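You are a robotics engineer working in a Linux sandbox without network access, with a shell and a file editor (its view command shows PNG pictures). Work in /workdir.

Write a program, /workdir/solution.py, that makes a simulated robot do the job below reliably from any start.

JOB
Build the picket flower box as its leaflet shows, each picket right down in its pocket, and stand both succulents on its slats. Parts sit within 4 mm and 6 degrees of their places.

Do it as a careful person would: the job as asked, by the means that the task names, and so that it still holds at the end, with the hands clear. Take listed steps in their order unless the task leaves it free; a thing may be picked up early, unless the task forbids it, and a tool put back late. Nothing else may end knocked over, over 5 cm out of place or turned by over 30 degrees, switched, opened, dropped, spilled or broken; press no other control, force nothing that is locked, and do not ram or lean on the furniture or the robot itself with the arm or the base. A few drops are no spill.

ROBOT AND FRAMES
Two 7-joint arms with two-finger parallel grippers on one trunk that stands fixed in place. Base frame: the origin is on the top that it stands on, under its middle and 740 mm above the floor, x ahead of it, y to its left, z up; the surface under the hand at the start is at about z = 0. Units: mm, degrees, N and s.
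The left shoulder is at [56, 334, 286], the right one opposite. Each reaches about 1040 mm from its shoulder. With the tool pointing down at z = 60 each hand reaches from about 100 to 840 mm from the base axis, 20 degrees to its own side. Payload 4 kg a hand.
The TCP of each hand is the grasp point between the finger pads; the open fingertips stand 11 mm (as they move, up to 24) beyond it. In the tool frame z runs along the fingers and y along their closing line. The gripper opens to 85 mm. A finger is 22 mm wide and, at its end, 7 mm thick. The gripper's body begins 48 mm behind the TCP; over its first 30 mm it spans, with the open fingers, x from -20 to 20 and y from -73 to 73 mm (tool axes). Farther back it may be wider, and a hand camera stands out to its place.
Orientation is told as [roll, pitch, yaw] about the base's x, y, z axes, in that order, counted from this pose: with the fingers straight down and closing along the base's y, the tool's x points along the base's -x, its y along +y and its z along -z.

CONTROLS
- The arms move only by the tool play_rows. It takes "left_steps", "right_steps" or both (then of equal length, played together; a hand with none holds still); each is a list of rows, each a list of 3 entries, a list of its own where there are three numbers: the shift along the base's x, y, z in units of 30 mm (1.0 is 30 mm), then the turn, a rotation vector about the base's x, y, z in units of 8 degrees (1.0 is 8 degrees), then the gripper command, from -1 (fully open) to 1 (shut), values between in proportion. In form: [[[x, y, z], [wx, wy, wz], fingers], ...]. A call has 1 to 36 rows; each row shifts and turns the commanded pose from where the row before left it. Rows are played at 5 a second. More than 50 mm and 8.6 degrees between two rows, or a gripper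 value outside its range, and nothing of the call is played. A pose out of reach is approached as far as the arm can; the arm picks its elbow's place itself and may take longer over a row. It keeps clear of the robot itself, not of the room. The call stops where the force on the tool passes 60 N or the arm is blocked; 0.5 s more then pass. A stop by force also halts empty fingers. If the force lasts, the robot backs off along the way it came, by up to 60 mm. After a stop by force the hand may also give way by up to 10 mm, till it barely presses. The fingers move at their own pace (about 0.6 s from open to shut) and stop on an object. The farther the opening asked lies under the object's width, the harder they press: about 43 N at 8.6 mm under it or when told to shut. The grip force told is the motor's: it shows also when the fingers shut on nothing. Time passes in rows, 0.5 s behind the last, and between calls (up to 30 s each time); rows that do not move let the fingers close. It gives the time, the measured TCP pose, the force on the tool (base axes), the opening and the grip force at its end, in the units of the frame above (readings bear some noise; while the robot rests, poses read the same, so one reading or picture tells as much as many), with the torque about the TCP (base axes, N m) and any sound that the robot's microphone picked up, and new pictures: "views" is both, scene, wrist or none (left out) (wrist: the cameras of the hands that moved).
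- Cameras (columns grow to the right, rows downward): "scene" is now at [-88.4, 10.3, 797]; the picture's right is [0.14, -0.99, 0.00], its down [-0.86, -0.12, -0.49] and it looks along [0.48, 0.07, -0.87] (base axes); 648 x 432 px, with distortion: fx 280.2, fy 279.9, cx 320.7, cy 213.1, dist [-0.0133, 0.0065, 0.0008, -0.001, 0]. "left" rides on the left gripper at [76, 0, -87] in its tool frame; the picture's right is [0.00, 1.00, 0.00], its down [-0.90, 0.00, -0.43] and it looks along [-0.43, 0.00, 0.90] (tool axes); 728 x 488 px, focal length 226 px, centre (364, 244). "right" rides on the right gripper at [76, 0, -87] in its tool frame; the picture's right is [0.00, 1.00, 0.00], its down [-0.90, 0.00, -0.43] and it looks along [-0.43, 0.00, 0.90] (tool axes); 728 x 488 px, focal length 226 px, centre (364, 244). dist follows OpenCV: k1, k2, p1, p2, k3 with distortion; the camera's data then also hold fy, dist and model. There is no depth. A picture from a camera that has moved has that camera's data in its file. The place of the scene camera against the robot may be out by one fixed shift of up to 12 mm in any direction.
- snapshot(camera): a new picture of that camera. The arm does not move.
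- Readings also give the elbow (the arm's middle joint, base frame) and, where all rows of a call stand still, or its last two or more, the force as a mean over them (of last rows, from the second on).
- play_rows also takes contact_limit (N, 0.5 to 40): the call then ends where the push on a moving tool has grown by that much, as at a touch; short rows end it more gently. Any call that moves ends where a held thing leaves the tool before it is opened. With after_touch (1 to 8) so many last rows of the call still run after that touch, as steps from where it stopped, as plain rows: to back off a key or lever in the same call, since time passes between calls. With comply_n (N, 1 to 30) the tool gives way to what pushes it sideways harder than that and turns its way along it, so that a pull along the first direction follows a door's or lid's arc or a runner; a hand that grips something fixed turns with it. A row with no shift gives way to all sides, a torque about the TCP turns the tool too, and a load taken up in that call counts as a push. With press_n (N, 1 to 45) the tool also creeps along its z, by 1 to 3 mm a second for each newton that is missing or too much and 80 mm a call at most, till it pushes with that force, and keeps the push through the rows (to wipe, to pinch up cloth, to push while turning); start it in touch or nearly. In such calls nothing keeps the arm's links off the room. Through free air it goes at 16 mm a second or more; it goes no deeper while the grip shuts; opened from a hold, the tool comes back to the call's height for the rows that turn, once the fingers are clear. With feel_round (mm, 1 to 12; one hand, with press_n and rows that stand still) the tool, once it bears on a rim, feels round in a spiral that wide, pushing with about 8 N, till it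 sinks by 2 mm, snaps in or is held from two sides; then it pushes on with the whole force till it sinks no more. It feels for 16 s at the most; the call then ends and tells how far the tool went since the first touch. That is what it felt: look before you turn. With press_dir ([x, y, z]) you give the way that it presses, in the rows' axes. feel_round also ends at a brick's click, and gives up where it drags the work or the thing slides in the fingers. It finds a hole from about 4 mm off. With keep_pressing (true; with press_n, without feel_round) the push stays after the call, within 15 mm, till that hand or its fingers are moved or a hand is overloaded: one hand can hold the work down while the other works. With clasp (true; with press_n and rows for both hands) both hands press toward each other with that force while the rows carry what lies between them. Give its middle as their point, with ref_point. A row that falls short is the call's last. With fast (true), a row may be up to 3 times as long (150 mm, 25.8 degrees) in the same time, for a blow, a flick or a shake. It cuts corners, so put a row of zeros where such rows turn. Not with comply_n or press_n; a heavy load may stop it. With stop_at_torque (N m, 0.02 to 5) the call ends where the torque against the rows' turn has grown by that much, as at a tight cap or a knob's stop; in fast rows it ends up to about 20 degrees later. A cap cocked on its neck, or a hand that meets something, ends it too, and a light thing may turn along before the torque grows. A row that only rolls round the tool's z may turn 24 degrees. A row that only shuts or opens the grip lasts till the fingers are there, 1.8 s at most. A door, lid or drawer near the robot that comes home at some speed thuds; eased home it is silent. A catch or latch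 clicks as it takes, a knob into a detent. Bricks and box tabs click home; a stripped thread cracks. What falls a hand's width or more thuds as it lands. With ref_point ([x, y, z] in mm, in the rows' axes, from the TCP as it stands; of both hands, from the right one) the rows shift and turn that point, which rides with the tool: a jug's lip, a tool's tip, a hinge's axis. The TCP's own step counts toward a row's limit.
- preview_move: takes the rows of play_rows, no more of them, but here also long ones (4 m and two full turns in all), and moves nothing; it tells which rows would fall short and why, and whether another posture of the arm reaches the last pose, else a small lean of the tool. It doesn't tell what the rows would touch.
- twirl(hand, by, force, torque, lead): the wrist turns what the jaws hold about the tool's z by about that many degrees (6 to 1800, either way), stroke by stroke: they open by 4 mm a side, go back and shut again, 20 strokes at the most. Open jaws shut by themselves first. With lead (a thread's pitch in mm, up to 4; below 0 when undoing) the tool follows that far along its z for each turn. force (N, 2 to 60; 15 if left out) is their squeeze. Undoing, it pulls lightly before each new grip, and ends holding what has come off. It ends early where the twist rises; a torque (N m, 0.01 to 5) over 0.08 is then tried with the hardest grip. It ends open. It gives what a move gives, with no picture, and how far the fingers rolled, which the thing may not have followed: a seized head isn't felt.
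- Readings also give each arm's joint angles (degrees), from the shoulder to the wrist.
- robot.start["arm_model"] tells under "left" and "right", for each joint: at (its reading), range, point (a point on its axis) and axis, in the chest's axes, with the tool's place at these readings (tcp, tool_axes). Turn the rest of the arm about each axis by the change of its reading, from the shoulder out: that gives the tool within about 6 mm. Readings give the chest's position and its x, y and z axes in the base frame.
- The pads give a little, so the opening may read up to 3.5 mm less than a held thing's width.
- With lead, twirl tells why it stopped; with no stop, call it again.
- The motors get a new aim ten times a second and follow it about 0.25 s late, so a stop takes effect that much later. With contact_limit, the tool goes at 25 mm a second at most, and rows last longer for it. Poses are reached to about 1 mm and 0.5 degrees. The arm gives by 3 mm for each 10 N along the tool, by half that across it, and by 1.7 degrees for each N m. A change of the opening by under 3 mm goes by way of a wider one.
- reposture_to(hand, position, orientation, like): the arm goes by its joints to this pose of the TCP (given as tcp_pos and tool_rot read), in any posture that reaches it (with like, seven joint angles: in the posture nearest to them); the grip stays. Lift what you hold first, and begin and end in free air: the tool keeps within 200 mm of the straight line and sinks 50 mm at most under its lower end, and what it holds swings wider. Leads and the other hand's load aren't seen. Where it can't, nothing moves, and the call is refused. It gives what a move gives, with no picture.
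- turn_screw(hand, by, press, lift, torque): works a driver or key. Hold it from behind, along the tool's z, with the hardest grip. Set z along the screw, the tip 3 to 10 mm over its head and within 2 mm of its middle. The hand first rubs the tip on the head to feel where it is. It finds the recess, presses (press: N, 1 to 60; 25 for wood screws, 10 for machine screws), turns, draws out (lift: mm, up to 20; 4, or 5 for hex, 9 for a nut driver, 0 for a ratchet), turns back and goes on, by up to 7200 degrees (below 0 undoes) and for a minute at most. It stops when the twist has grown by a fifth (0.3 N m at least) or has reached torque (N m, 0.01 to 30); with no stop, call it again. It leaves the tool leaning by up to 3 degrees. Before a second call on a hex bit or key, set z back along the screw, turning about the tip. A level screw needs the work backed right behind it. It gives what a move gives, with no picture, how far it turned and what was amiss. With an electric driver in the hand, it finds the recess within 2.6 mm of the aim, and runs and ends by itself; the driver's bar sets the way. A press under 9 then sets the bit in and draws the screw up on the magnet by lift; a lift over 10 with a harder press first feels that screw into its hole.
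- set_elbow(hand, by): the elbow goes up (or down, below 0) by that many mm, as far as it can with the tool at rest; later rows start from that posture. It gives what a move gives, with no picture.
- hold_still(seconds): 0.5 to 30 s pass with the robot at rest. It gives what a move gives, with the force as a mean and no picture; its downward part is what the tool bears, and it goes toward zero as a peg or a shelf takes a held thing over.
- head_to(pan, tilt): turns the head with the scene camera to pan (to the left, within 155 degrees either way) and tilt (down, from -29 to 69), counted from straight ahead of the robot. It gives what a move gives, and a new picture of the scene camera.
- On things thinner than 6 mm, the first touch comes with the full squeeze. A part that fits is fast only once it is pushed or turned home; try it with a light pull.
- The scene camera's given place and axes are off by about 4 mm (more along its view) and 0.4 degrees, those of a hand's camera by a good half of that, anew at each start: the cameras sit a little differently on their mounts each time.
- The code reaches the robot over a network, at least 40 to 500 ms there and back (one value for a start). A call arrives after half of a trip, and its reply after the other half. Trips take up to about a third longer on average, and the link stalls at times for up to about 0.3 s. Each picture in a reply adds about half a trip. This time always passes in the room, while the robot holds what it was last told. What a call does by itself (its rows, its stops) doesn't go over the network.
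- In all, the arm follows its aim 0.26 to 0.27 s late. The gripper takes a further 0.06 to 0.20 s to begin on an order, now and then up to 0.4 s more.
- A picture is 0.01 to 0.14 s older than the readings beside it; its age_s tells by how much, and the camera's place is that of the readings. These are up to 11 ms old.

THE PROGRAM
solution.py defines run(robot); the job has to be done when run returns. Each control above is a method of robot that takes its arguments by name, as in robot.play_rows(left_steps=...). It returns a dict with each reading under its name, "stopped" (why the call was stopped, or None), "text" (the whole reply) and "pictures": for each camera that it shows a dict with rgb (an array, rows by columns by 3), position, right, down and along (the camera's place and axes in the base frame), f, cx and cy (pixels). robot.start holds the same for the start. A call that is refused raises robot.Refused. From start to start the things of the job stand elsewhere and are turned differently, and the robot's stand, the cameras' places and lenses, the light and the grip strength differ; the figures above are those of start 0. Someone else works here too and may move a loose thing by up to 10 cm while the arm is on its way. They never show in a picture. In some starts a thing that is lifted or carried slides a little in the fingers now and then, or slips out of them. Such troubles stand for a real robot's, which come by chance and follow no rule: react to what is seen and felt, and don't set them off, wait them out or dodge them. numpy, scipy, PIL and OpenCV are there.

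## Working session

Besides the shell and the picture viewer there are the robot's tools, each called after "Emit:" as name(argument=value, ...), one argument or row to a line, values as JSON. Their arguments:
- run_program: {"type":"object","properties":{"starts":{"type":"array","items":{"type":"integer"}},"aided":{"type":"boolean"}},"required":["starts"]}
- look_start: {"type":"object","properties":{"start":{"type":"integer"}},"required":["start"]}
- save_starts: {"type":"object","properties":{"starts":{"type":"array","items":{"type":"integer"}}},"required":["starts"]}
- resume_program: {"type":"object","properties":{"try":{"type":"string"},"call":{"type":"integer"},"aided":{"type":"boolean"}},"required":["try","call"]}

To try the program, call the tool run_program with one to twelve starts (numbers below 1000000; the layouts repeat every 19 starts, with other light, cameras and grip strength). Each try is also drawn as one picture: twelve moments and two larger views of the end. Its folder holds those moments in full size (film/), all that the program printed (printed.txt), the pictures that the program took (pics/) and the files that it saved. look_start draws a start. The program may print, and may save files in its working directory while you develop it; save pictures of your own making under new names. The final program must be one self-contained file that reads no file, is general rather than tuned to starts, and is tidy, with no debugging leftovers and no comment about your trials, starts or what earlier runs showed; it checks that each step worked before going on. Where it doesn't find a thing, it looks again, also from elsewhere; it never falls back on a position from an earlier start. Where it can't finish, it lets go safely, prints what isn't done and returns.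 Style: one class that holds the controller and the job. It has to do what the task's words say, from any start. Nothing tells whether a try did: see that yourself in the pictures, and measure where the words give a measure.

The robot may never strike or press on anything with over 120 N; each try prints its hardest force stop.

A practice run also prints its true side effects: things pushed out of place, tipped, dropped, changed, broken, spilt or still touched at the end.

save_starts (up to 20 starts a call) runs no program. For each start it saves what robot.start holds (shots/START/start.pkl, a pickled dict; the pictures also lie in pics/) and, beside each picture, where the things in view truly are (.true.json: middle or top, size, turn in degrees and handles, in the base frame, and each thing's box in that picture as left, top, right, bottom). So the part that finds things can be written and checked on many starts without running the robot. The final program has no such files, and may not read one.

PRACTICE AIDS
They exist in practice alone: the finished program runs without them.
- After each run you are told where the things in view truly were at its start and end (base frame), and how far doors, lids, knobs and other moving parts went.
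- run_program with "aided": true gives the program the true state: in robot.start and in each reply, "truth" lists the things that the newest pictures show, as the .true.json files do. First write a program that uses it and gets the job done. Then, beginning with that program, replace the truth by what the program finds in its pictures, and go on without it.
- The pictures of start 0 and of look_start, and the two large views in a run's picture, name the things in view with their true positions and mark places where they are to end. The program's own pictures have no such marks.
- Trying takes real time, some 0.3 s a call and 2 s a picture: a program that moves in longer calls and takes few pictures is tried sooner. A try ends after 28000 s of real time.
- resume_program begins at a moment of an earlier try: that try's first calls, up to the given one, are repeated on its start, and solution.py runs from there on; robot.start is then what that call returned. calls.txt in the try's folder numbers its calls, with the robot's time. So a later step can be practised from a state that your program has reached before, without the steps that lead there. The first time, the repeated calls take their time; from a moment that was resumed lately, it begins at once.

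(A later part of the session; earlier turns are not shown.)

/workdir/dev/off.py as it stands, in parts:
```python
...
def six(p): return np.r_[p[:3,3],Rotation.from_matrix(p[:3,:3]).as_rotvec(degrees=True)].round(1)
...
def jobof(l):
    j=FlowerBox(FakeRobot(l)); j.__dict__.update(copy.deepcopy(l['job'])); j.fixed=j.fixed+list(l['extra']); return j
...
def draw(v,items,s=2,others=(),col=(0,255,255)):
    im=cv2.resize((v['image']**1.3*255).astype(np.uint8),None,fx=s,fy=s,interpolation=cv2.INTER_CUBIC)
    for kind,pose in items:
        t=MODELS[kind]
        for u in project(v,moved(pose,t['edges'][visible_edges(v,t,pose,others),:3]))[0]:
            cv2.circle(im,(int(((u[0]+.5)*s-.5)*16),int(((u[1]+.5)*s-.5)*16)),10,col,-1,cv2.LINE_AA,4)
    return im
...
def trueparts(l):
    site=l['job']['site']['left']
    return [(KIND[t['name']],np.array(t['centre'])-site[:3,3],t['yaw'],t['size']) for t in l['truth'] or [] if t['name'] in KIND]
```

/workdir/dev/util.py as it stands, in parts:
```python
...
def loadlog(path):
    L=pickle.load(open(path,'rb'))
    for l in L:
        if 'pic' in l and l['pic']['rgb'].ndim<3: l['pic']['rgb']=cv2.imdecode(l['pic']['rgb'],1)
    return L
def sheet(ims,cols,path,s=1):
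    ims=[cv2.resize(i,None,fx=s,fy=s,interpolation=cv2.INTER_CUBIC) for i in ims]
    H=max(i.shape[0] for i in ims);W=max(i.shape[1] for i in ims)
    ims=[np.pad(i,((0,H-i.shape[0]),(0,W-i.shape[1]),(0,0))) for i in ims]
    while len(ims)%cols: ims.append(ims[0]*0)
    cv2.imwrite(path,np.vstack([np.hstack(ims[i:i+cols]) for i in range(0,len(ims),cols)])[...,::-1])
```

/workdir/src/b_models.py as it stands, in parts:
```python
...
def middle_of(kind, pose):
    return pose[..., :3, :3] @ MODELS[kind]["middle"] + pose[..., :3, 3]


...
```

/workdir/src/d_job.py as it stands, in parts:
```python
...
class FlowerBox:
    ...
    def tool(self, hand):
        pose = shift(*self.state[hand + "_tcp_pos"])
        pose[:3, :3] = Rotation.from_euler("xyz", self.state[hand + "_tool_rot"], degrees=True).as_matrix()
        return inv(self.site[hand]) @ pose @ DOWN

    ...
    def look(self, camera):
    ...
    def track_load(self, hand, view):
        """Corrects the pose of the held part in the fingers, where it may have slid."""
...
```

```bash
cd /workdir && cat dev/tail.py dev/off.py dev/tr.sh dev/ed.py dev/build.sh dev/slides.py; ls runs runs/008_start2
```

```text
# ================================================================ DEV ONLY
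import re as _re, pickle, time, traceback, copy
np.set_printoptions(suppress=True, precision=1, linewidth=220)
LOG, TRACE, SHORT = [], [], []
def _six(p): return np.r_[p[:3,3],Rotation.from_matrix(p[:3,:3]).as_rotvec(degrees=True)].round(1)
def _fmt(x):
    if isinstance(x,np.ndarray): return str(_six(x)) if x.shape==(4,4) else str(x) if x.size<10 else 'arr'
    if isinstance(x,dict):
        if 'image' in x: return 'view%d'%x.get('n',-1)
        if 'grip' in x: return 'move(%s %s cost %.0f grip %s open %.0f/%.0f to %s)'%(x['hand'],_fmt(x['part']),x['cost'],_fmt(inv(x['grip'])),x['opening'],x['release'],_fmt(x['target']))
        if 'lost' in x: return '<%s %s %s%s%s>'%(x['kind'],_fmt(x['pose']),{LEVEL:'L',ROUND:'R',SLOTTED:'S',TUMBLED:'T'}.get(x.get('spread')),' LOST'*bool(x['lost']),' seated'*bool(x['seat']))
        if 'depth' in x: return 'seat(%s %s)'%(x['kind'],x['pose'][:3,3])
        return '{..}'
    if isinstance(x,(list,tuple)): return '['+', '.join(map(_fmt,x))+']' if len(x)<7 else '[%d]'%len(x)
    if isinstance(x,float): return '%.2f'%x
    return str(x)
class Proxy:
    def __init__(s,r): s.r=r; s.Refused=r.Refused; s.start=r.start; s.n=0; s.truth=None
    def __getattr__(s,name):
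        f=getattr(s.r,name)
        def g(**k):
            s.n+=1
            st=f(**k)
            if 'text' in st and name!='snapshot':
                extra=[l for l in st['text'].split('\n') if not l.startswith(('left_','right_','clock','chest','head','left joints','right joints','scene','truth'))]
                extra=[l[:150] for l in extra if l.strip()]
                if extra: TRACE.append('        !! %d %s %s'%(s.n,name,extra))
                if st['stopped'] and 'contact_limit' not in k: SHORT.append('%d STOP %s'%(s.n,str(st['stopped'])[:90]))
            if name=='snapshot': s.truth=st.get('truth'); s.pic=st['pictures'][k['camera']]
            return st
        return g
DEPTH=[0]
def _trace(name,after=None):
    f=getattr(FlowerBox,name)
    def g(s,*a,**k):
        TRACE.append('  '*DEPTH[0]+'%d %s(%s)'%(s.robot.n,name,', '.join(map(_fmt,a))));at=len(TRACE)-1;DEPTH[0]+=1;t=time.process_time()
        try: r=f(s,*a,**k)
        except Exception as e:
            TRACE[at]+=' RAISED %s'%e
            if not getattr(e,'told',0): e.told=1; SHORT.append('%d %s RAISED %s'%(s.robot.n,name,str(e)[:140]))
            raise
        finally: DEPTH[0]-=1
        t=time.process_time()-t
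        TRACE[at]+=' -> %s %s%s'%(_fmt(r),after(s,a,r) if after else '',' cpu%.0f'%t if t>3 else '')
        if name in('hunt','drag','detour') or (name in('pick','put','is_seated') and not r): SHORT.append(_re.sub(r'\s+',' ',TRACE[at])[:130])
        return r
    setattr(FlowerBox,name,g)
_look=FlowerBox.look
def look(s,cam):
    v=_look(s,cam);v['n']=len(LOG);p=dict(s.robot.pic);p['rgb']=cv2.imencode('.png',p['rgb'])[1]
    LOG.append(dict(cam=cam,call=s.robot.n,pic=p,truth=s.robot.truth,st={k:x for k,x in s.state.items() if k not in('pictures','truth')},
        job=copy.deepcopy({k:x for k,x in s.__dict__.items() if k not in('robot','state','fixed')}),extra=s.fixed[-2:]))
    return v
FlowerBox.look=look
_q=lambda s,a,r:'q'+str(np.round(s.state[a[0]+'_joint angles']).astype(int))
for _n,_a in dict(find_bench=None,calibrate=lambda s,a,r:_fmt([s.site[a[0]],s.mount[a[0]]]),survey=None,spot=None,judge=None,hunt=lambda s,a,r:_fmt(a[0]),
    confirm=lambda s,a,r:_fmt(a[0]),inspect=None,is_seated=None,pick=lambda s,a,r:'gap %.1f'%s.gap(a[0]['hand']),put=None,release=None,drag=lambda s,a,r:_fmt(a[0]),detour=None,recover=None,fill=None,
    travel=_q,reposture=_q,track_load=lambda s,a,r:_fmt(s.in_hand),track_frame=lambda s,a,r:_fmt(s.site['left']),
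    sink=lambda s,a,r:'off %s F %s T %s'%((s.tool(a[0])@s.in_hand-a[1])[:2,3],s.state[a[0]+'_contact_force'],s.state[a[0]+'_torque'])).items(): _trace(_n,_a)
def run(robot):
    job=FlowerBox(Proxy(robot))
    try:
        SCRIPT(job)
    except Exception:
        SHORT.append(traceback.format_exc()[-900:])
    finally:
        with contextlib.suppress(Exception): job.look('scene')
        pickle.dump(LOG,open('log.pkl','wb')); open('trace.txt','w').write('\n'.join(TRACE))
        print('\n'.join(SHORT[:8])); print('calls',job.robot.n,'clock',job.state['clock'],'probes',sum('track_load' in t for t in TRACE))
def SCRIPT(job): job.run()
# offline: rebuild a job from a log entry
import sys,os,time,json,pickle,copy
sys.path[:0]=['/workdir/dev']
from util import load,loadlog,sheet
for f in ('a_geometry','b_models','c_vision','d_job'): exec(compile(open(f'/workdir/src/{f}.py').read(),f,'exec'))
np.set_printoptions(suppress=True,precision=1,linewidth=200)
def six(p): return np.r_[p[:3,3],Rotation.from_matrix(p[:3,:3]).as_rotvec(degrees=True)].round(1)
class FakeRobot:
    class Refused(Exception): pass
    def __init__(s,l): s.l=l; s.start=l['st']
    def snapshot(s,camera): return {'pictures':{camera:s.l['pic']}}
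def jobof(l):
    j=FlowerBox(FakeRobot(l)); j.__dict__.update(copy.deepcopy(l['job'])); j.fixed=j.fixed+list(l['extra']); return j
def viewat(l,ref=None):
    j=jobof(l)
    if ref is not None: j.site,j.mount,j.wood=ref.site,ref.mount,ref.wood
    return j.look(l['cam'])
def draw(v,items,s=2,others=(),col=(0,255,255)):
    im=cv2.resize((v['image']**1.3*255).astype(np.uint8),None,fx=s,fy=s,interpolation=cv2.INTER_CUBIC)
    for kind,pose in items:
        t=MODELS[kind]
        for u in project(v,moved(pose,t['edges'][visible_edges(v,t,pose,others),:3]))[0]:
            cv2.circle(im,(int(((u[0]+.5)*s-.5)*16),int(((u[1]+.5)*s-.5)*16)),10,col,-1,cv2.LINE_AA,4)
    return im
KIND={'tall green picket':'green','bare pine picket':'pine','short white picket':'white','pot slat':'slat','potted succulent':'pot'}
def trueparts(l):
    site=l['job']['site']['left']
    return [(KIND[t['name']],np.array(t['centre'])-site[:3,3],t['yaw'],t['size']) for t in l['truth'] or [] if t['name'] in KIND]
#!/bin/bash
# tr.sh run from to
awk -v a=$2 -v b=$3 '{n=$1; if(n=="!!") n=$2; if(n+0>=a && n+0<=b) print}' /workdir/runs/$1/trace.txt | grep -v 'judge(' | grep -v 'changed by as much' | sed -e 's/  */ /g' -e 's/-> None//' -e 's/\[ /[/g' -e 's/\. / /g' -e 's/\.\]/]/g' -e 's/-0\([] ]\)/0\1/g' -e 's/sink(\([a-z]*\), \[[^]]*\],/sink(/' | cut -c1-${4:-200}
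def rep(path,*pairs):
    s=open('/workdir/src/'+path).read()
    for a,b in zip(pairs[::2],pairs[1::2]):
        assert s.count(a)==1,(s.count(a),a)
        s=s.replace(a,b)
    open('/workdir/src/'+path,'w').write(s)
def cut(path,a,b,new):
    s=open('/workdir/src/'+path).read();i=s.index(a);k=s.index(b,i) if b else len(s)
    open('/workdir/src/'+path,'w').write(s[:i]+new+s[k:])
#!/bin/bash
cd /workdir; cat src/a_geometry.py src/b_models.py src/c_vision.py src/d_job.py > dev/final.py
cat dev/final.py "$@" > solution.py; python -c "import ast;ast.parse(open('solution.py').read())"; wc -l solution.py
exec(open('/workdir/dev/off.py').read())
for run in sys.argv[1:]:
    L=pickle.load(open(f'/workdir/runs/{run}/log.pkl','rb'));last=None;out=[]
    for i,l in enumerate(L):
        J=l['job'];h=J['held']
        if not h or l['cam']=='scene': last=None;continue
        if last: continue
        last=1
        j=jobof(l);tool=j.tool(l['cam']);site=J['site'][l['cam']]
        mid=moved(site@tool@j.in_hand,MODELS[h['kind']]['middle'])
        c=[t for t in l['truth'] or [] if KIND.get(t['name'])==h['kind']]
        if not c: continue
        t=min(c,key=lambda t:np.linalg.norm(t['centre']-mid));d=(np.array(t['centre'])-mid)@(site@tool)[:3,:3]
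        if np.linalg.norm(d)<60: out.append('%d%s%s'%(i,h['kind'][:2],np.round(d).astype(int).tolist()))
    print(run,' '.join(out).replace(', ',','))
runs:
002_start8
003_start18
004_start1
005_start0
005_start1
005_start3
005_start5
006_start0
007_start0
007_start1
007_start2
007_start3
008_start0
008_start1
008_start2
008_start3

runs/008_start2:
calls.txt
film
film.png
log.pkl
pics
printed.txt
solution.py
trace.txt
```

View /workdir/start0/pics/000_scene.png

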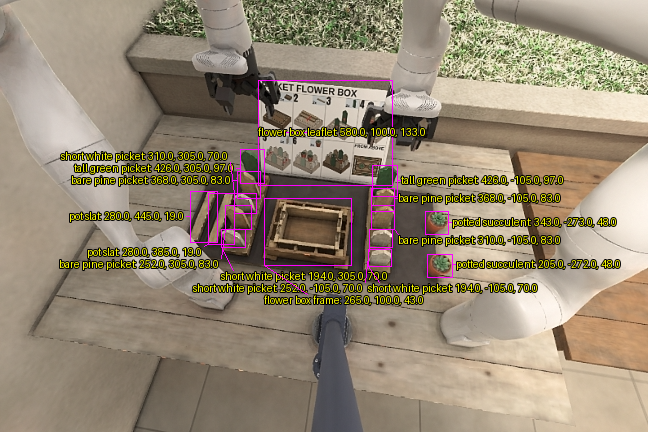

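```bash
cd /workdir && dev/tr.sh 008_start2 0 330 170 | grep -v 'travel(' | grep -v 'spot(' | head -170
```

```text
0 find_bench()  
3 reposture(left, [20.1 439.9 340 180 -0.4 0 ])  q[-3 -4 0 104 0 80 2]
5 reposture(right, [16.1 -440.1 340 180 -0.4 0 ])  q[-31 5 7 95 0 80 38]
7 survey()  cpu50
 7 calibrate(right) -> [view1, view2, view3] [[315 -99.7 0 0 0 -0.2], [-1.1 2.1 0.2 0.2 -0.1 0 ]]
 19 calibrate(left) -> [view5, view6, view7] [[314.9 -100.9 0 0 0 -0.1], [1.1 2.4 -1.5 -0.1 0 0 ]]
 35 reposture(left, [24.6 440 340 180 0.1 0 ])  q[1 -4 3 104 0 80 2]
37 fill(seat(slat [23 0 66]))  cpu4
 37 pick(move(left <slat [14.8 344.2 12 0 0 0 ] L> cost 107 grip [2.2 0 28.3 -179 0 18.8] open 46/37 to [23 0 66 0 0 90])) -> True gap 28.1
 40 confirm(<slat [14.8 344.2 12 0 0 0 ] L>, [view10]) -> True <slat [13.7 344.8 12 0 0 0 ] L>
 43 put(left, seat(slat [23 0 66]), [23 0 66 0 0 90]) -> True 
 46 track_load(left, view11)  [1.9 0 29.7 179.1 0 -18.1]
 46 track_frame(view11)  [314.9 -101.2 0 0 0 0 ]
 51 sink( 2.00, 1.20, 2.50) -> 1.80 off [-0.4 -0.5] F [0.7, 0.0, 0.7] T [0.02, 0.02, -0.02]
 52 sink( -9, 1.20, 4) -> 0.10 off [0.4 0.4] F [-0.5, -0.1, -0.8] T [-0.04, -0.01, -0.01]
 53 release(left, 37.00)  
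 55 inspect([<slat [23 0 66 0 0 90] S seated>], left)  
 58 track_frame(view12)  [314.9 -101.4 0 0 0 0 ]
 58 is_seated(<slat [23 0 66 0 0 90] S seated>, [view12]) -> True 
58 fill(seat(slat [-23 0 66]))  cpu41
 58 detour(<slat [-1.3 264.9 12 0 0 2.3] L>, seat(slat [-23 0 66]))  
 58 drag(<slat [-1.3 264.9 12 0 0 2.3] L>, seat(slat [-23 0 66]))  <slat [-0.2 273.5 12 0 0 2.6] L LOST>
 66 confirm(<slat [-1.3 264.9 12 0 0 2.3] L>, [view13]) -> False <slat [-0.2 273.5 12 0 0 2.6] L LOST>
 66 hunt(<slat [-0.2 273.5 12 0 0 2.6] L LOST>)  <slat [-0.4 272.6 12 0 0 2.5] L> cpu5
 72 detour(<slat [-0.4 272.6 12 0 0 2.5] L>, seat(slat [-23 0 66]))  
 72 drag(<slat [-0.4 272.6 12 0 0 2.5] L>, seat(slat [-23 0 66]))  <slat [3.8 281.2 12 0 0 2.5] L LOST>
 80 confirm(<slat [-0.4 272.6 12 0 0 2.5] L>, [view16]) -> False <slat [3.8 281.2 12 0 0 2.5] L LOST>
 80 hunt(<slat [3.8 281.2 12 0 0 2.5] L LOST>)  <slat [2.8 281.1 28.8 -4.2 177.9 -9.3] T> cpu5
 84 reposture(left, [-55.5 281.7 290.1 180 -0.4 0.3])  q[37 -7 0 116 0 70 -36]
 87 detour(<slat [2.8 281.1 28.8 -4.2 177.9 -9.3] T>, seat(slat [-23 0 66]))  
 87 drag(<slat [2.8 281.1 28.8 -4.2 177.9 -9.3] T>, seat(slat [-23 0 66]))  <slat [7.5 283.7 28.5 -4.1 176.4 -7.1] T>
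 97 confirm(<slat [2.8 281.1 28.8 -4.2 177.9 -9.3] T>, [view19]) -> True <slat [7.5 283.7 28.5 -4.1 176.4 -7.1] T>
 97 detour(<slat [7.5 283.7 28.5 -4.1 176.4 -7.1] T>, seat(slat [-23 0 66]))  
 97 drag(<slat [7.5 283.7 28.5 -4.1 176.4 -7.1] T>, seat(slat [-23 0 66]))  <slat [7.5 283.7 28.5 -4.1 176.4 -7.1] T LOST>
 107 confirm(<slat [7.5 283.7 28.5 -4.1 176.4 -7.1] T>, [view20]) -> False <slat [7.5 283.7 28.5 -4.1 176.4 -7.1] T LOST>
 107 hunt(<slat [7.5 283.7 28.5 -4.1 176.4 -7.1] T LOST>)  <slat [20.6 290.1 12 0 0 2.5] L> cpu5
 113 pick(move(right <slat [20.6 290.1 12 0 0 2.5] L> cost 103 grip [-10 0 26.4 0 -180 0 ] open 46/37 to [-23 0 66 0 0 -90])) -> True gap 28.0
 119 confirm(<slat [20.6 290.1 12 0 0 2.5] L>, [view23]) -> True <slat [20.5 291.1 12 0 0 2.5] L>
 122 put(right, seat(slat [-23 0 66]), [-23 0 66 0 0 -90]) RAISED the part slipped out of the fingers
 !! 123 play_rows ['stopped in row 8 (right hand): the held thing left the tool; the commanded pose is now the measured one']
 123 recover()  
 125 hunt(<slat [21.1 291.9 139.5 0.5 -0.2 2.4] L LOST>)  <slat [20.9 273.8 12 1.3 -11.4 -175.1] T> cpu5
 134 detour(<slat [20.9 273.8 12 1.3 -11.4 -175.1] T>, seat(slat [-23 0 66]))  
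 134 drag(<slat [20.9 273.8 12 1.3 -11.4 -175.1] T>, seat(slat [-23 0 66]))  <slat [20.9 273.8 12 1.3 -11.4 -175.1] T LOST>
 142 confirm(<slat [20.9 273.8 12 1.3 -11.4 -175.1] T>, [view26]) -> False <slat [20.9 273.8 12 1.3 -11.4 -175.1] T LOST>
 142 hunt(<slat [20.9 273.8 12 1.3 -11.4 -175.1] T LOST>)  <slat [28.3 288.6 12 0 0 4.6] L> cpu5
 148 pick(move(right <slat [28.3 288.6 12 0 0 4.6] L> cost 108 grip [-20 0 26.4 0 -180 0 ] open 46/37 to [-23 0 66 0 0 -90])) -> True gap 27.9
 154 confirm(<slat [28.3 288.6 12 0 0 4.6] L>, [view29]) -> True <slat [28.4 289.3 12 0 0 4.4] L>
 157 put(right, seat(slat [-23 0 66]), [-23 0 66 0 0 -90]) -> True 
 160 track_load(right, view30)  [-15.3 0.1 26.1 -0.1 179.9 0 ]
 160 track_frame(view30)  [315 -101.3 0 0 0 0 ]
 161 sink( 2.00, 1.20, 2.50) -> 3.44 off [-0.2 -0.2] F [0.2, 0.2, 1.2] T [0.02, -0.02, 0.0]
 162 sink( -9, 1.20, 4) -> 3.44 off [-0.2 -0.2] F [-0.2, 0.6, 0.6] T [0.0, 0.03, 0.0]
 166 track_load(right, view31)  [-11.6 0.2 25.9 -0.1 179.4 0 ]
 166 track_frame(view31)  [315 -101.1 0 0 0 0 ]
 171 sink( 2.00, 1.20, 2.50) -> 2.14 off [-0.4 0.5] F [0.7, 0.0, 2.2] T [-0.19, 0.02, -0.01]
 172 sink( -9, 1.20, 4) -> -8.44 off [-0.7 -0.4] F [-1.5, -2.1, 1.8] T [-0.23, 0.02, -0.01]
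 176 track_load(right, view32)  [-18 0.2 29.3 -0.2 178.9 0 ]
 176 track_frame(view32)  [315.1 -100.9 0 0 0 0 ]
 181 sink( 2.00, 1.20, 2.50) -> 5.15 off [0.1 -0.5] F [-0.5, 0.0, 0.5] T [0.05, 0.02, 0.0]
 185 track_load(right, view33)  [-16.6 0.1 28.9 -0.1 178.1 0 ]
 185 track_frame(view33)  [315 -100.9 0 0 0 0 ]
 186 sink( 2.00, 1.20, 2.50) -> 4.74 off [0.1 1.4] F [-0.3, 0.1, 0.2] T [0.09, -0.02, 0.05]
 190 track_load(right, view34)  [-19.9 0.3 28.1 -0.2 177 0 ]
 190 track_frame(view34)  [315.1 -100.9 0 0 0 -0.1]
 195 sink( 2.00, 1.20, 2.50) -> 11.88 off [1.7 0.5] F [1.2, 0.1, 0.1] T [-0.01, 0.01, 0.0]
 199 track_load(right, view35)  [-16.4 0.1 27.9 -0.2 177.8 0 ]
 199 track_frame(view35)  [314.9 -100.8 0 0 0 0 ]
 200 sink( 2.00, 1.20, 2.50) -> 4.99 off [-0.6 0.2] F [-0.7, -0.2, 1.3] T [0.05, 0.02, 0.02]
 204 track_load(right, view36)  [-16.1 0 27.4 -0.2 177.1 0 ]
 204 track_frame(view36)  [314.9 -100.7 0 0 0 0 ]
 208 sink( 2.00, 1.20, 2.50) -> 4.39 off [0.2 -2.1] F [-1.0, -0.1, -0.4] T [0.07, 0.01, 0.0]
 212 track_load(right, view37)  [-16.3 -0.1 27 -0.3 177 0 ]
 212 track_frame(view37)  [315 -100.9 0 0 0 0 ]
 214 sink( 2.00, 1.20, 2.50) -> 4.83 off [0.3 2 ] F [0.2, 0.2, 0.5] T [0.03, 0.0, 0.03]
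 218 track_load(right, view38)  [-16.1 -0.2 26.6 -0.3 176.6 0 ]
 218 track_frame(view38)  [314.9 -100.9 0 0 0 -0.1]
 219 sink( 2.00, 1.20, 2.50) -> 11.60 off [-0.1 0.1] F [0.0, 0.4, -1.1] T [0.0, 0.01, 0.0]
 223 track_load(right, view39)  [-12.4 0 26.5 -0.4 176.7 0 ]
 223 track_frame(view39)  [315 -100.7 0 0 0 0 ]
 224 sink( 2.00, 1.20, 2.50) -> 3.93 off [0.7 0.2] F [-0.3, -0.4, -0.3] T [-0.04, -0.01, 0.02]
 225 sink( -9, 1.20, 4) -> -2.33 off [0.3 -0.4] F [0.7, -0.4, 0.6] T [-0.05, 0.0, 0.01]
 226 release(right, 37.00)  
 228 inspect([<slat [-23 0 66 0 0 -90] S seated>], right)  
 231 track_frame(view40)  [314.9 -100.3 0 0 0 -0.1]
 231 is_seated(<slat [-23 0 66 0 0 -90] S seated>, [view40]) -> False 
 234 track_frame(view41)  [314.8 -99.8 0 0 0 -0.1]
 234 is_seated(<slat [-23 0 66 0 0 -90] S seated>, [view41]) -> False 
 237 track_frame(view42)  [314.8 -100 0 0 0 -0.1]
 237 is_seated(<slat [-23 0 66 0 0 -90] S seated>, [view42]) -> True 
237 fill(seat(green [68.8 0 22 ]))  
 237 pick(move(right <green [161.3 -204.8 12 0 0.6 89.9] S> cost 35 grip [0 0 148 -180 0 0] open 30/30 to [68.8 0 22 0 0 90 ])) -> True gap 12.3
 240 confirm(<green [161.3 -204.8 12 0 0.6 89.9] S>, [view43]) -> True <green [160.8 -204.8 12 0.5 0.2 90.3] S>
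 246 put(right, seat(green [68.8 0 22 ]), [68.8 0 22 0 0 90 ]) -> True 
 249 track_load(right, view44)  [-1.4 0.1 148.3 -180 0 -0.4]
 251 sink( 55.00, 5.00, 5) -> 54.89 off [1.4 0 ] F [0.9, 0.2, -0.6] T [0.02, 0.01, -0.03]
 252 sink( 47.00, 3.00, 4) -> 47.49 off [1.4 0.2] F [0.7, 0.6, -1.5] T [-0.01, 0.0, 0.0]
 254 sink( 36.00, 1.20, 5) -> 35.79 off [-0.2 -0.6] F [-0.1, 0.0, -0.8] T [-0.02, 0.01, 0.0]
 255 sink( 5, 5.00, 12) -> 5.09 off [-0.3 -0.7] F [0.0, 0.3, -0.7] T [0.01, 0.0, 0.03]
 256 sink( -9, 1.20, 4) -> -0.01 off [0.3 -0.2] F [-0.2, 0.3, 0.8] T [0.02, 0.0, 0.01]
 257 release(right, 30.00)  
 259 inspect([<green [68.8 0 22 0 0 90 ] S seated>], right)  
 262 track_frame(view45)  [314.9 -100.1 0 0 0 -0.1]
 262 is_seated(<green [68.8 0 22 0 0 90 ] S seated>, [view45]) -> True 
262 fill(seat(green [-68.8 0 22 ]))  
 262 pick(move(right <green [160.6 204.3 12 0 -0.1 90.5] S> cost 38 grip [0 0 148 0 -180 0] open 30/30 to [-68.8 0 22 0 0 -90 ])) -> True gap 12.2
 265 confirm(<green [160.6 204.3 12 0 -0.1 90.5] S>, [view46]) -> True <green [160.1 204.8 12 -0.2 0.4 89.9] S>
 269 put(right, seat(green [-68.8 0 22 ]), [-68.8 0 22 0 0 -90 ]) -> True 
 272 track_load(right, view47)  [-0.3 0.5 148.7 0 179.9 0 ]
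 273 sink( 55.00, 5.00, 5) -> 54.60 off [-1.2 0 ] F [0.1, 0.1, 0.3] T [0.0, 0.03, -0.01]
 274 sink( 47.00, 3.00, 4) -> 47.20 off [-1 -0.2] F [0.2, -0.3, -0.8] T [0.02, -0.02, -0.01]
 276 sink( 36.00, 1.20, 5) -> 36.30 off [0 -0.3] F [-0.3, -0.5, 0.0] T [-0.02, -0.01, -0.02]
 277 sink( 5, 5.00, 12) -> 4.90 off [0.3 -0.6] F [1.0, 0.2, 0.0] T [-0.09, 0.04, 0.01]
 278 sink( -9, 1.20, 4) -> 0.10 off [0.1 -0.6] F [0.1, -0.5, 0.9] T [-0.01, 0.02, -0.02]
 279 release(right, 30.00)  
 281 inspect([<green [-68.8 0 22 0 0 -90 ] S seated>], right)  
 284 track_frame(view48)  [314.9 -100 0 0 0 -0.1]
 284 is_seated(<green [-68.8 0 22 0 0 -90 ] S seated>, [view48]) -> True 
284 fill(seat(pine [68.8 -58.6 22 ]))  
 284 pick(move(right <pine [103.2 -204.7 12 0.3 0.2 89.9] S> cost 37 grip [0 0 120 0 -180 0] open 30/30 to [68.8 -58.6 22 0 0 -90 ])) -> True gap 11.9
 287 confirm(<pine [103.2 -204.7 12 0.3 0.2 89.9] S>, [view49]) -> True <pine [103.2 -204.6 12 0.2 0.1 90.2] S>
 290 put(right, seat(pine [68.8 -58.6 22 ]), [68.8 -58.6 22 0 0 -90 ]) -> True 
 293 track_load(right, view50)  [0.7 0.2 128.5 0 -180 0 ]
 294 sink( 55.00, 5.00, 5) -> 53.60 off [1.5 0.1] F [0.6, -0.1, -0.5] T [0.01, 0.01, 0.03]
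 296 sink( 47.00, 3.00, 4) -> 46.80 off [0.9 0.3] F [0.1, -1.2, -0.2] T [-0.03, 0.02, 0.01]
 302 sink( 36.00, 1.20, 5) -> 36.00 off [0.4 0.3] F [-0.2, -0.3, -0.1] T [0.02, 0.01, -0.02]
 303 sink( 5, 5.00, 12) -> 5.00 off [0 -0.8] F [-0.6, 0.6, 0.1] T [-0.01, 0.04, -0.04]
 304 sink( -9, 1.20, 4) -> 1.30 off [0.3 -0.6] F [-0.4, 0.2, 0.7] T [0.0, 0.0, -0.02]
 305 release(right, 30.00)  
 307 inspect([<pine [68.8 -58.6 22 0 0 -90 ] S seated>], right)  
 310 track_frame(view51)  [314.8 -100.1 0 0 0 -0.2]
 310 is_seated(<pine [68.8 -58.6 22 0 0 -90 ] S seated>, [view51]) -> True 
310 fill(seat(pine [-68.8 -58.6 22 ]))  
 310 pick(move(right <pine [44.7 -204.9 12 0.4 0.7 90.3] S> cost 43 grip [0 0 120 0 180 0] open 30/30 to [-68.8 -58.6 22 0 0 -90 ])) -> True gap 11.9
 313 confirm(<pine [44.7 -204.9 12 0.4 0.7 90.3] S>, [view52]) -> True <pine [46 -204.5 12 0 0.2 89.9] S>
 317 put(right, seat(pine [-68.8 -58.6 22 ]), [-68.8 -58.6 22 0 0 -90 ]) -> True 
 320 track_load(right, view53)  [0.5 0.5 119.8 0 179.9 0 ]
 321 sink( 55.00, 5.00, 5) -> 53.90 off [-0.6 -0.7] F [0.3, 0.4, -0.6] T [-0.03, 0.0, -0.03]
 323 sink( 47.00, 3.00, 4) -> 47.40 off [-1.6 0.2] F [0.4, 0.2, 0.1] T [-0.02, 0.02, 0.0]
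 326 sink( 36.00, 1.20, 5) -> 35.60 off [0.2 -0.9] F [0.7, -1.8, 0.1] T [-0.25, 0.02, 0.02]
 327 sink( 5, 5.00, 12) -> 4.70 off [0.5 -1 ] F [0.4, -3.0, 0.0] T [-0.2, 0.02, 0.03]
 328 sink( -9, 1.20, 4) -> -0.00 off [0.5 -1 ] F [0.5, -2.3, 0.2] T [-0.12, 0.02, -0.01]
 329 release(right, 30.00)  
```

```bash
cd /workdir && cat > /tmp/a.py <<'E'
exec(open('/workdir/dev/off.py').read())
L=loadlog('008_start2') if False else None
import inspect as I
print(I.getsource(loadlog), I.getsource(sheet))
E
python /tmp/a.py; cat > /tmp/a.py <<'E'
exec(open('/workdir/dev/off.py').read())
L=loadlog('008_start2')
ims=[]
for i in (11,30,31,32):
    l=L[i];j=jobof(l);v=j.look(l['cam']);tool=j.tool(l['cam'])
    ims.append(draw(v,[('slat',tool@j.in_hand)],1.3))
    print(i,six(j.in_hand),six(tool@j.in_hand),[t for t in trueparts(l) if t[0]=='slat'])
sheet(ims,2,'/tmp/s.png')
E
python /tmp/a.py
```

```text
def loadlog(path):
    L=pickle.load(open(path,'rb'))
    for l in L:
        if 'pic' in l and l['pic']['rgb'].ndim<3: l['pic']['rgb']=cv2.imdecode(l['pic']['rgb'],1)
    return L
 def sheet(ims,cols,path,s=1):
    ims=[cv2.resize(i,None,fx=s,fy=s,interpolation=cv2.INTER_CUBIC) for i in ims]
    H=max(i.shape[0] for i in ims);W=max(i.shape[1] for i in ims)
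    ims=[np.pad(i,((0,H-i.shape[0]),(0,W-i.shape[1]),(0,0))) for i in ims]
    while len(ims)%cols: ims.append(ims[0]*0)
    cv2.imwrite(path,np.vstack([np.hstack(ims[i:i+cols]) for i in range(0,len(ims),cols)])[...,::-1])
Traceback (most recent call last):
  File "/tmp/a.py", line 2, in <module>
    L=loadlog('008_start2')
  File "/workdir/dev/util.py", line 28, in loadlog
    L=pickle.load(open(path,'rb'))
                  ~~~~^^^^^^^^^^^
FileNotFoundError: [Errno 2] No such file or directory: '008_start2'
```

```bash
cd /workdir && cat >> dev/off.py <<'E'
def LOG(run): return loadlog(f'/workdir/runs/{run}/log.pkl')
E
sed -i "s/loadlog('008_start2')/LOG('008_start2')/" /tmp/a.py; python /tmp/a.py
```

```text
11 [   2.3   -0.    28.4 -179.     0.    19. ] [22.7 -0.6 98.9  0.1  0.1 90.2] [('slat', array([ 23.1,   0.9, 105. ]), 90.0, [175.0, 28.0, 14.0]), ('slat', array([ -0.9, 266.9,  19. ]), -178.0, [175.0, 28.0, 14.0])]
30 [ -20.5   -0.    26.5   -0.  -180.    -0. ] [-22.    0.   98.8   0.   -0.3 -89.9] [('slat', array([23.1,  2.4, 73. ]), 90.0, [175.0, 28.0, 14.0]), ('slat', array([-21.9,   1.4, 106. ]), 90.0, [175.0, 28.0, 14.0])]
31 [-15.3   0.1  26.1  -0.1 179.9  -0. ] [-23.2   0.2  97.9   0.3   0.1 -90.1] [('slat', array([23. ,  2.3, 73. ]), 90.0, [175.0, 28.0, 14.0]), ('slat', array([-23. ,  -2.7, 106. ]), 90.0, [175.0, 28.0, 14.0])]
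32 [-11.6   0.2  25.9  -0.1 179.4  -0. ] [-22.8  -0.6  97.7  -0.1  -0.3 -90. ] [('slat', array([23. ,  2.1, 73. ]), 90.0, [175.0, 28.0, 14.0]), ('slat', array([-23. ,  -6.9, 108. ]), 90.0, [175.0, 28.0, 14.0])]
```

View /tmp/s.png

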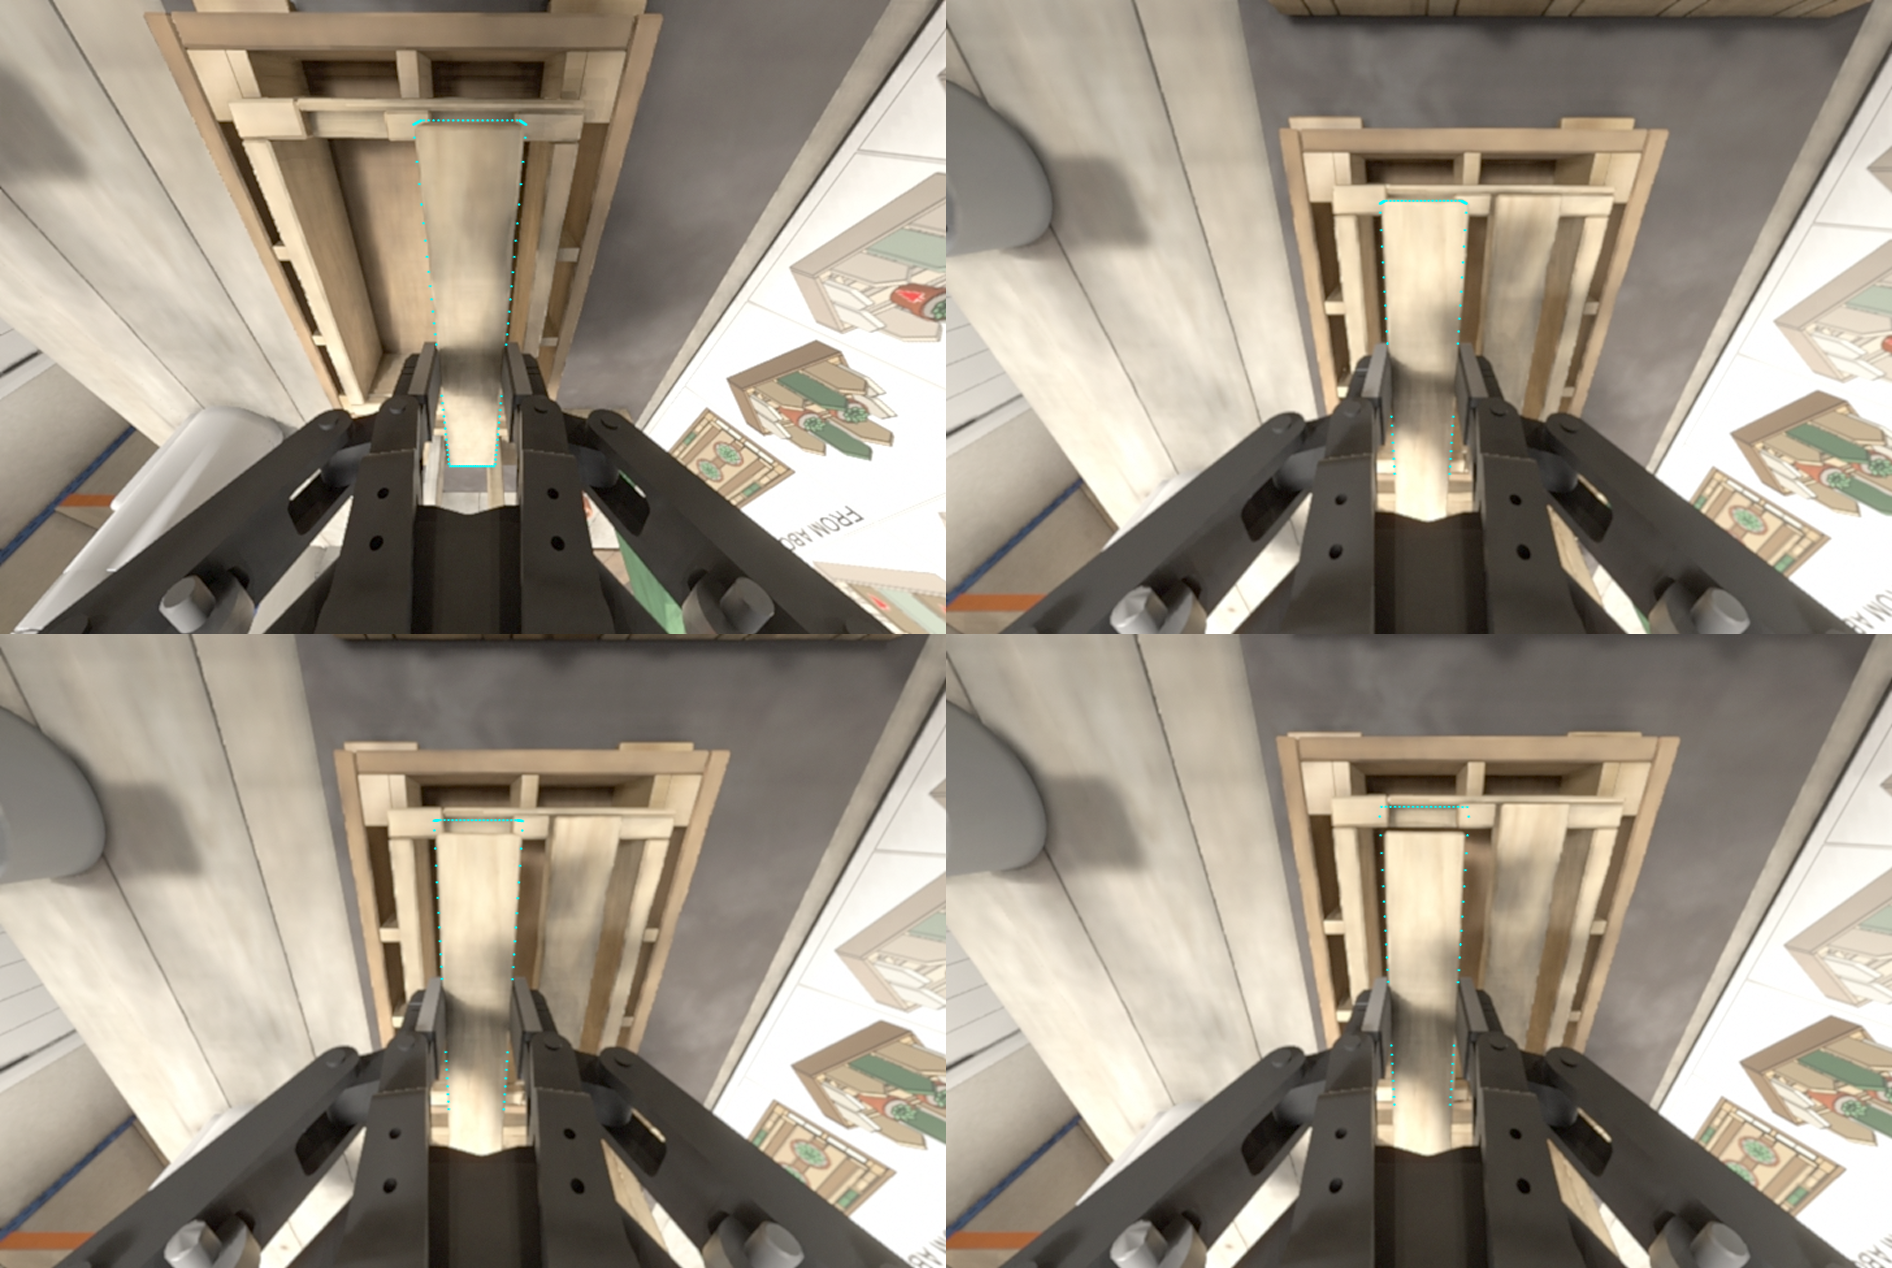

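```bash
cd /workdir && dev/tr.sh 008_start0 36 135 150 | grep -v 'travel(' | grep -v 'spot(' | grep -v track_frame | head -60; grep -n 'is_seated' -A1 runs/008_start*/trace.txt | grep 'judge(slat' | sed -e 's/  */ /g' -e 's/, (1.5.*->/ ->/' | cut -c1-170
```

```text
37 fill(seat(slat [23 0 66]))  cpu6
 37 pick(move(left <slat [15.5 345.2 12 0 0 0.1] L> cost 110 grip [2.2 0 28.3 -179 0 18.8] open 46/37 to [23 0 66 0 0 -90])) -> True gap 28.1
 40 confirm(<slat [15.5 345.2 12 0 0 0.1] L>, [view10]) -> True <slat [15.4 344.4 12 0 0 -0.1] L>
 45 put(left, seat(slat [23 0 66]), [23 0 66 0 0 -90]) -> True cpu3
 48 track_load(left, view11)  [2.1 0.4 28.7 179.2 0.1 -17.1]
 53 sink( 2.00, 1.20, 2.50) -> 8.91 off [-0.9 0.5] F [1.0, 0.1, 1.2] T [0.18, 0.04, 0.04]
 57 track_load(left, view12)  [2.3 0.5 29.1 179.2 0.1 -17.1]
 58 sink( 2.00, 1.20, 2.50) -> 6.11 off [0.7 0 ] F [0.0, -0.2, -0.6] T [-0.06, 0.01, 0.03]
 62 track_load(left, view13)  [3.7 0.6 30.1 179.1 0 -18.3]
 63 sink( 2.00, 1.20, 2.50) -> 5.67 off [1 -1.3] F [-0.2, 0.6, 0.5] T [-0.06, -0.01, 0.0]
 67 track_load(left, view14)  [4.2 0.6 32 -179.1 0.1 18.3]
 72 sink( 2.00, 1.20, 2.50) -> 4.19 off [-1.2 1.6] F [0.6, 0.0, 0.6] T [0.12, -0.02, -0.01]
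 76 track_load(left, view15)  [4.2 0.7 31.7 -179 0.2 18.4]
 77 sink( 2.00, 1.20, 2.50) -> 4.58 off [0.8 -0.5] F [-0.4, 0.7, -0.1] T [0.0, 0.01, 0.0]
 81 track_load(left, view16)  [4 0.5 30.9 -179.1 0.2 18 ]
 86 sink( 2.00, 1.20, 2.50) -> 5.29 off [-2.1 0.9] F [-0.3, 0.6, -0.4] T [0.07, 0.01, 0.01]
 90 track_load(left, view17)  [4 0.4 31.9 -179 0.2 18.4]
 94 sink( 2.00, 1.20, 2.50) -> 3.65 off [0 -2.7] F [0.0, 0.2, -0.1] T [-0.07, 0.01, 0.01]
 95 sink( -9, 1.20, 4) -> 3.55 off [0.2 -2.9] F [-0.2, 0.1, 0.5] T [-0.11, 0.0, -0.02]
 99 track_load(left, view18)  [4 0.5 31.1 -179.1 0.3 17.8]
 104 sink( 2.00, 1.20, 2.50) -> 5.22 off [-0.8 2.1] F [-0.1, -0.3, 0.0] T [0.04, 0.01, 0.03]
 108 track_load(left, view19)  [4.2 0.6 31.6 -179 0.3 18.6]
 112 sink( 2.00, 1.20, 2.50) -> 4.44 off [1.6 -1.2] F [-0.2, -0.1, 0.3] T [-0.01, 0.02, 0.02]
 116 track_load(left, view20)  [3.8 0.6 32 -179 0.3 18.4]
 121 sink( 2.00, 1.20, 2.50) -> 4.28 off [0.5 0.9] F [0.2, 0.5, -0.2] T [0.08, -0.01, 0.03]
 125 track_load(left, view21)  [4 0.6 31.2 -179.1 0.3 18 ]
 128 sink( 2.00, 1.20, 2.50) -> 5.07 off [0.8 -2.5] F [-0.2, -0.2, 0.6] T [0.01, 0.01, 0.0]
 132 track_load(left, view22)  [3.6 0.6 30.6 -179.1 0.3 18 ]
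runs/008_start0/trace.txt-222- 157 judge(slat, [23. 0. 66. 0. 0. 90.], [1.50, 1.50, 1.50, 1.50, 1.50, 1], [[view25, arr, arr]], [74]) -> [[24. 0.5 65.4 0.3 0.3 89.9], 2.0
runs/008_start0/trace.txt-257- 178 judge(slat, [-23. 0. 66. 0. 0. 90.], [1.50, 1.50, 1.50, 1.50, 1.50, 1], [[view28, arr, arr]], [74]) -> [[-21.8 -1.5 67. -0.1 0.3 90. ],
runs/008_start0/trace.txt-760- 750 judge(slat, [23. 0. 66. 0. 0. 90.], [1.50, 1.50, 1.50, 1.50, 1.50, 1], [[view84, arr, arr]], [74]) -> [[23.9 0.2 64.3 0.1 0.1 90.4], 1.
runs/008_start0/trace.txt-762- 750 judge(slat, [-23. 0. 66. 0. 0. 90.], [1.50, 1.50, 1.50, 1.50, 1.50, 1], [[view84, arr, arr]], [74]) -> [[-22.8 -0.3 64.1 -0.1 0. 90.2],
runs/008_start1/trace.txt-158- 66 judge(slat, [23. 0. 66. 0. 0. 90.], [1.50, 1.50, 1.50, 1.50, 1.50, 1], [[view13, arr, arr]], [74]) -> [[23.5 0. 64.6 0. 0.3 89.9], 2.00]
runs/008_start1/trace.txt-350- 134 judge(slat, [-23. 0. 66. 0. 0. 90.], [1.50, 1.50, 1.50, 1.50, 1.50, 1], [[view25, arr, arr]], [74]) -> [[-22.9 1.4 66.7 0.7 0. 90. ], 1
runs/008_start1/trace.txt-739- 504 judge(slat, [23. 0. 66. 0. 0. 90.], [1.50, 1.50, 1.50, 1.50, 1.50, 1], [[view68, arr, arr]], [74]) -> [[23.5 0.2 65.1 0.2 0.1 89.9], 1.
runs/008_start1/trace.txt-741- 504 judge(slat, [-23. 0. 66. 0. 0. 90.], [1.50, 1.50, 1.50, 1.50, 1.50, 1], [[view68, arr, arr]], [74]) -> [[-23.7 0.9 64.5 0.2 -0. 90.2], 
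runs/008_start2/trace.txt-153- 58 judge(slat, [23. 0. 66. 0. 0. 90.], [1.50, 1.50, 1.50, 1.50, 1.50, 1], [[view12, arr, arr]], [74]) -> [[23.4 1.2 66.5 0.2 -0.2 90.4], 1.
runs/008_start2/trace.txt-481- 231 judge(slat, [-23. 0. 66. 0. 0. 90.], [1.50, 1.50, 1.50, 1.50, 1.50, 1], [[view40, arr, arr]], [74]) -> [[-23.1 2.5 66.5 0.3 -0.7 90.1],
runs/008_start2/trace.txt-485- 234 judge(slat, [-23. 0. 66. 0. 0. 90.], [1.50, 1.50, 1.50, 1.50, 1.50, 1], [[view41, arr, arr]], [74]) -> [[-21.5 3.4 66.6 -0.1 -0.2 89. ]
runs/008_start2/trace.txt-489- 237 judge(slat, [-23. 0. 66. 0. 0. 90.], [1.50, 1.50, 1.50, 1.50, 1.50, 1], [[view42, arr, arr]], [74]) -> [[-21.1 0.3 65.9 -0.3 -0.1 88.9]
runs/008_start3/trace.txt-159- 67 judge(slat, [23. 0. 66. 0. 0. 90.], [1.50, 1.50, 1.50, 1.50, 1.50, 1], [[view13, arr, arr]], [74]) -> [[22.8 -1.3 67.3 -0.2 0.1 89.9], 2
runs/008_start3/trace.txt-200- 94 judge(slat, [-23. 0. 66. 0. 0. 90.], [1.50, 1.50, 1.50, 1.50, 1.50, 1], [[view17, arr, arr]], [74]) -> [[-22.3 -1.4 66.5 0.6 0.6 89.9], 
runs/008_start3/trace.txt-511- 415 judge(slat, [23. 0. 66. 0. 0. 90.], [1.50, 1.50, 1.50, 1.50, 1.50, 1], [[view54, arr, arr]], [74]) -> [[23.5 0. 65.2 0.1 0.1 89.9], 1.4
runs/008_start3/trace.txt-513- 415 judge(slat, [-23. 0. 66. 0. 0. 90.], [1.50, 1.50, 1.50, 1.50, 1.50, 1], [[view54, arr, arr]], [74]) -> [[-22.5 0.6 67.4 0.2 -0.1 89.4],
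```

```bash
cd /workdir && cat > /tmp/a.py <<'E'
exec(open('/workdir/dev/off.py').read())
L=LOG('008_start0')
ims=[]
for i in range(40,52):
    l=L[i];j=jobof(l)
    if not j.held: continue
    v=j.look(l['cam']);tool=j.tool(l['cam']);k=j.held['kind']
    before=j.in_hand.copy()
    j.track_load(l['cam'],v)
    t=min([t for t in trueparts(l) if t[0]==k],key=lambda t:np.linalg.norm(t[1]-middle_of(k,tool@before)))
    print(i,k,six(before),six(j.in_hand),'err before',(middle_of(k,tool@before)-t[1]),'after',(middle_of(k,tool@j.in_hand)-t[1]),t[3])
    if len(ims)<3: ims.append(draw(v,[(k,tool@j.in_hand)],2.5)[250:1100,700:1120])
sheet(ims,3,'/tmp/s.png')
E
python /tmp/a.py
```

```text
42 pine [  -0.3    0.   119.4 -180.    -0.    -0.4] [  -0.3   -0.4  119.  -180.    -0.    -0.4] err before [ 0.8 -1.3 -0.1] after [ 0.4 -1.3  0.3] [50.0, 12.0, 142.0]
45 pine [ -25.3   -0.   117.7 -179.    -0.   -19.2] [ -23.6    0.3  112.1 -179.1   -0.   -17.8] err before [-1.4 -0.3  0.2] after [-1.2 -0.9  6. ] [50.0, 12.0, 142.0]
46 pine [ -23.6    0.3  112.1 -179.1   -0.   -17.8] [ -23.5    0.3  112.1 -179.1   -0.   -17.7] err before [-1.3 -1.   5.6] after [-1.3 -0.9  5.5] [50.0, 12.0, 142.0]
47 pine [ -23.5    0.3  112.1 -179.1   -0.   -17.7] [ -23.5    0.2  112.1 -179.1   -0.   -17.7] err before [-1.2 -0.1  5.7] after [-1.3 -0.1  5.7] [50.0, 12.0, 142.0]
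48 pine [ -23.5    0.2  112.1 -179.1   -0.   -17.7] [ -23.4    0.2  112.1 -179.1   -0.   -17.7] err before [-0.9 -1.2  6. ] after [-0.9 -1.1  6. ] [50.0, 12.0, 142.0]
49 pine [ -23.4    0.2  112.1 -179.1   -0.   -17.7] [ -23.4    0.3  112.3 -179.1   -0.   -17.7] err before [-1.3 -0.3  5.5] after [-1.2 -0.2  5.4] [50.0, 12.0, 142.0]
50 pine [ -23.4    0.3  112.3 -179.1   -0.   -17.7] [ -23.3    0.4  112.6 -179.1   -0.   -17.6] err before [-1.1 -0.5  6. ] after [-0.9 -0.4  5.8] [50.0, 12.0, 142.0]
51 pine [ -23.3    0.4  112.6 -179.1   -0.   -17.6] [ -23.3    0.5  112.6 -179.1   -0.   -17.6] err before [-1.2 -1.   5. ] after [-1.2 -1.   5. ] [50.0, 12.0, 142.0]
```

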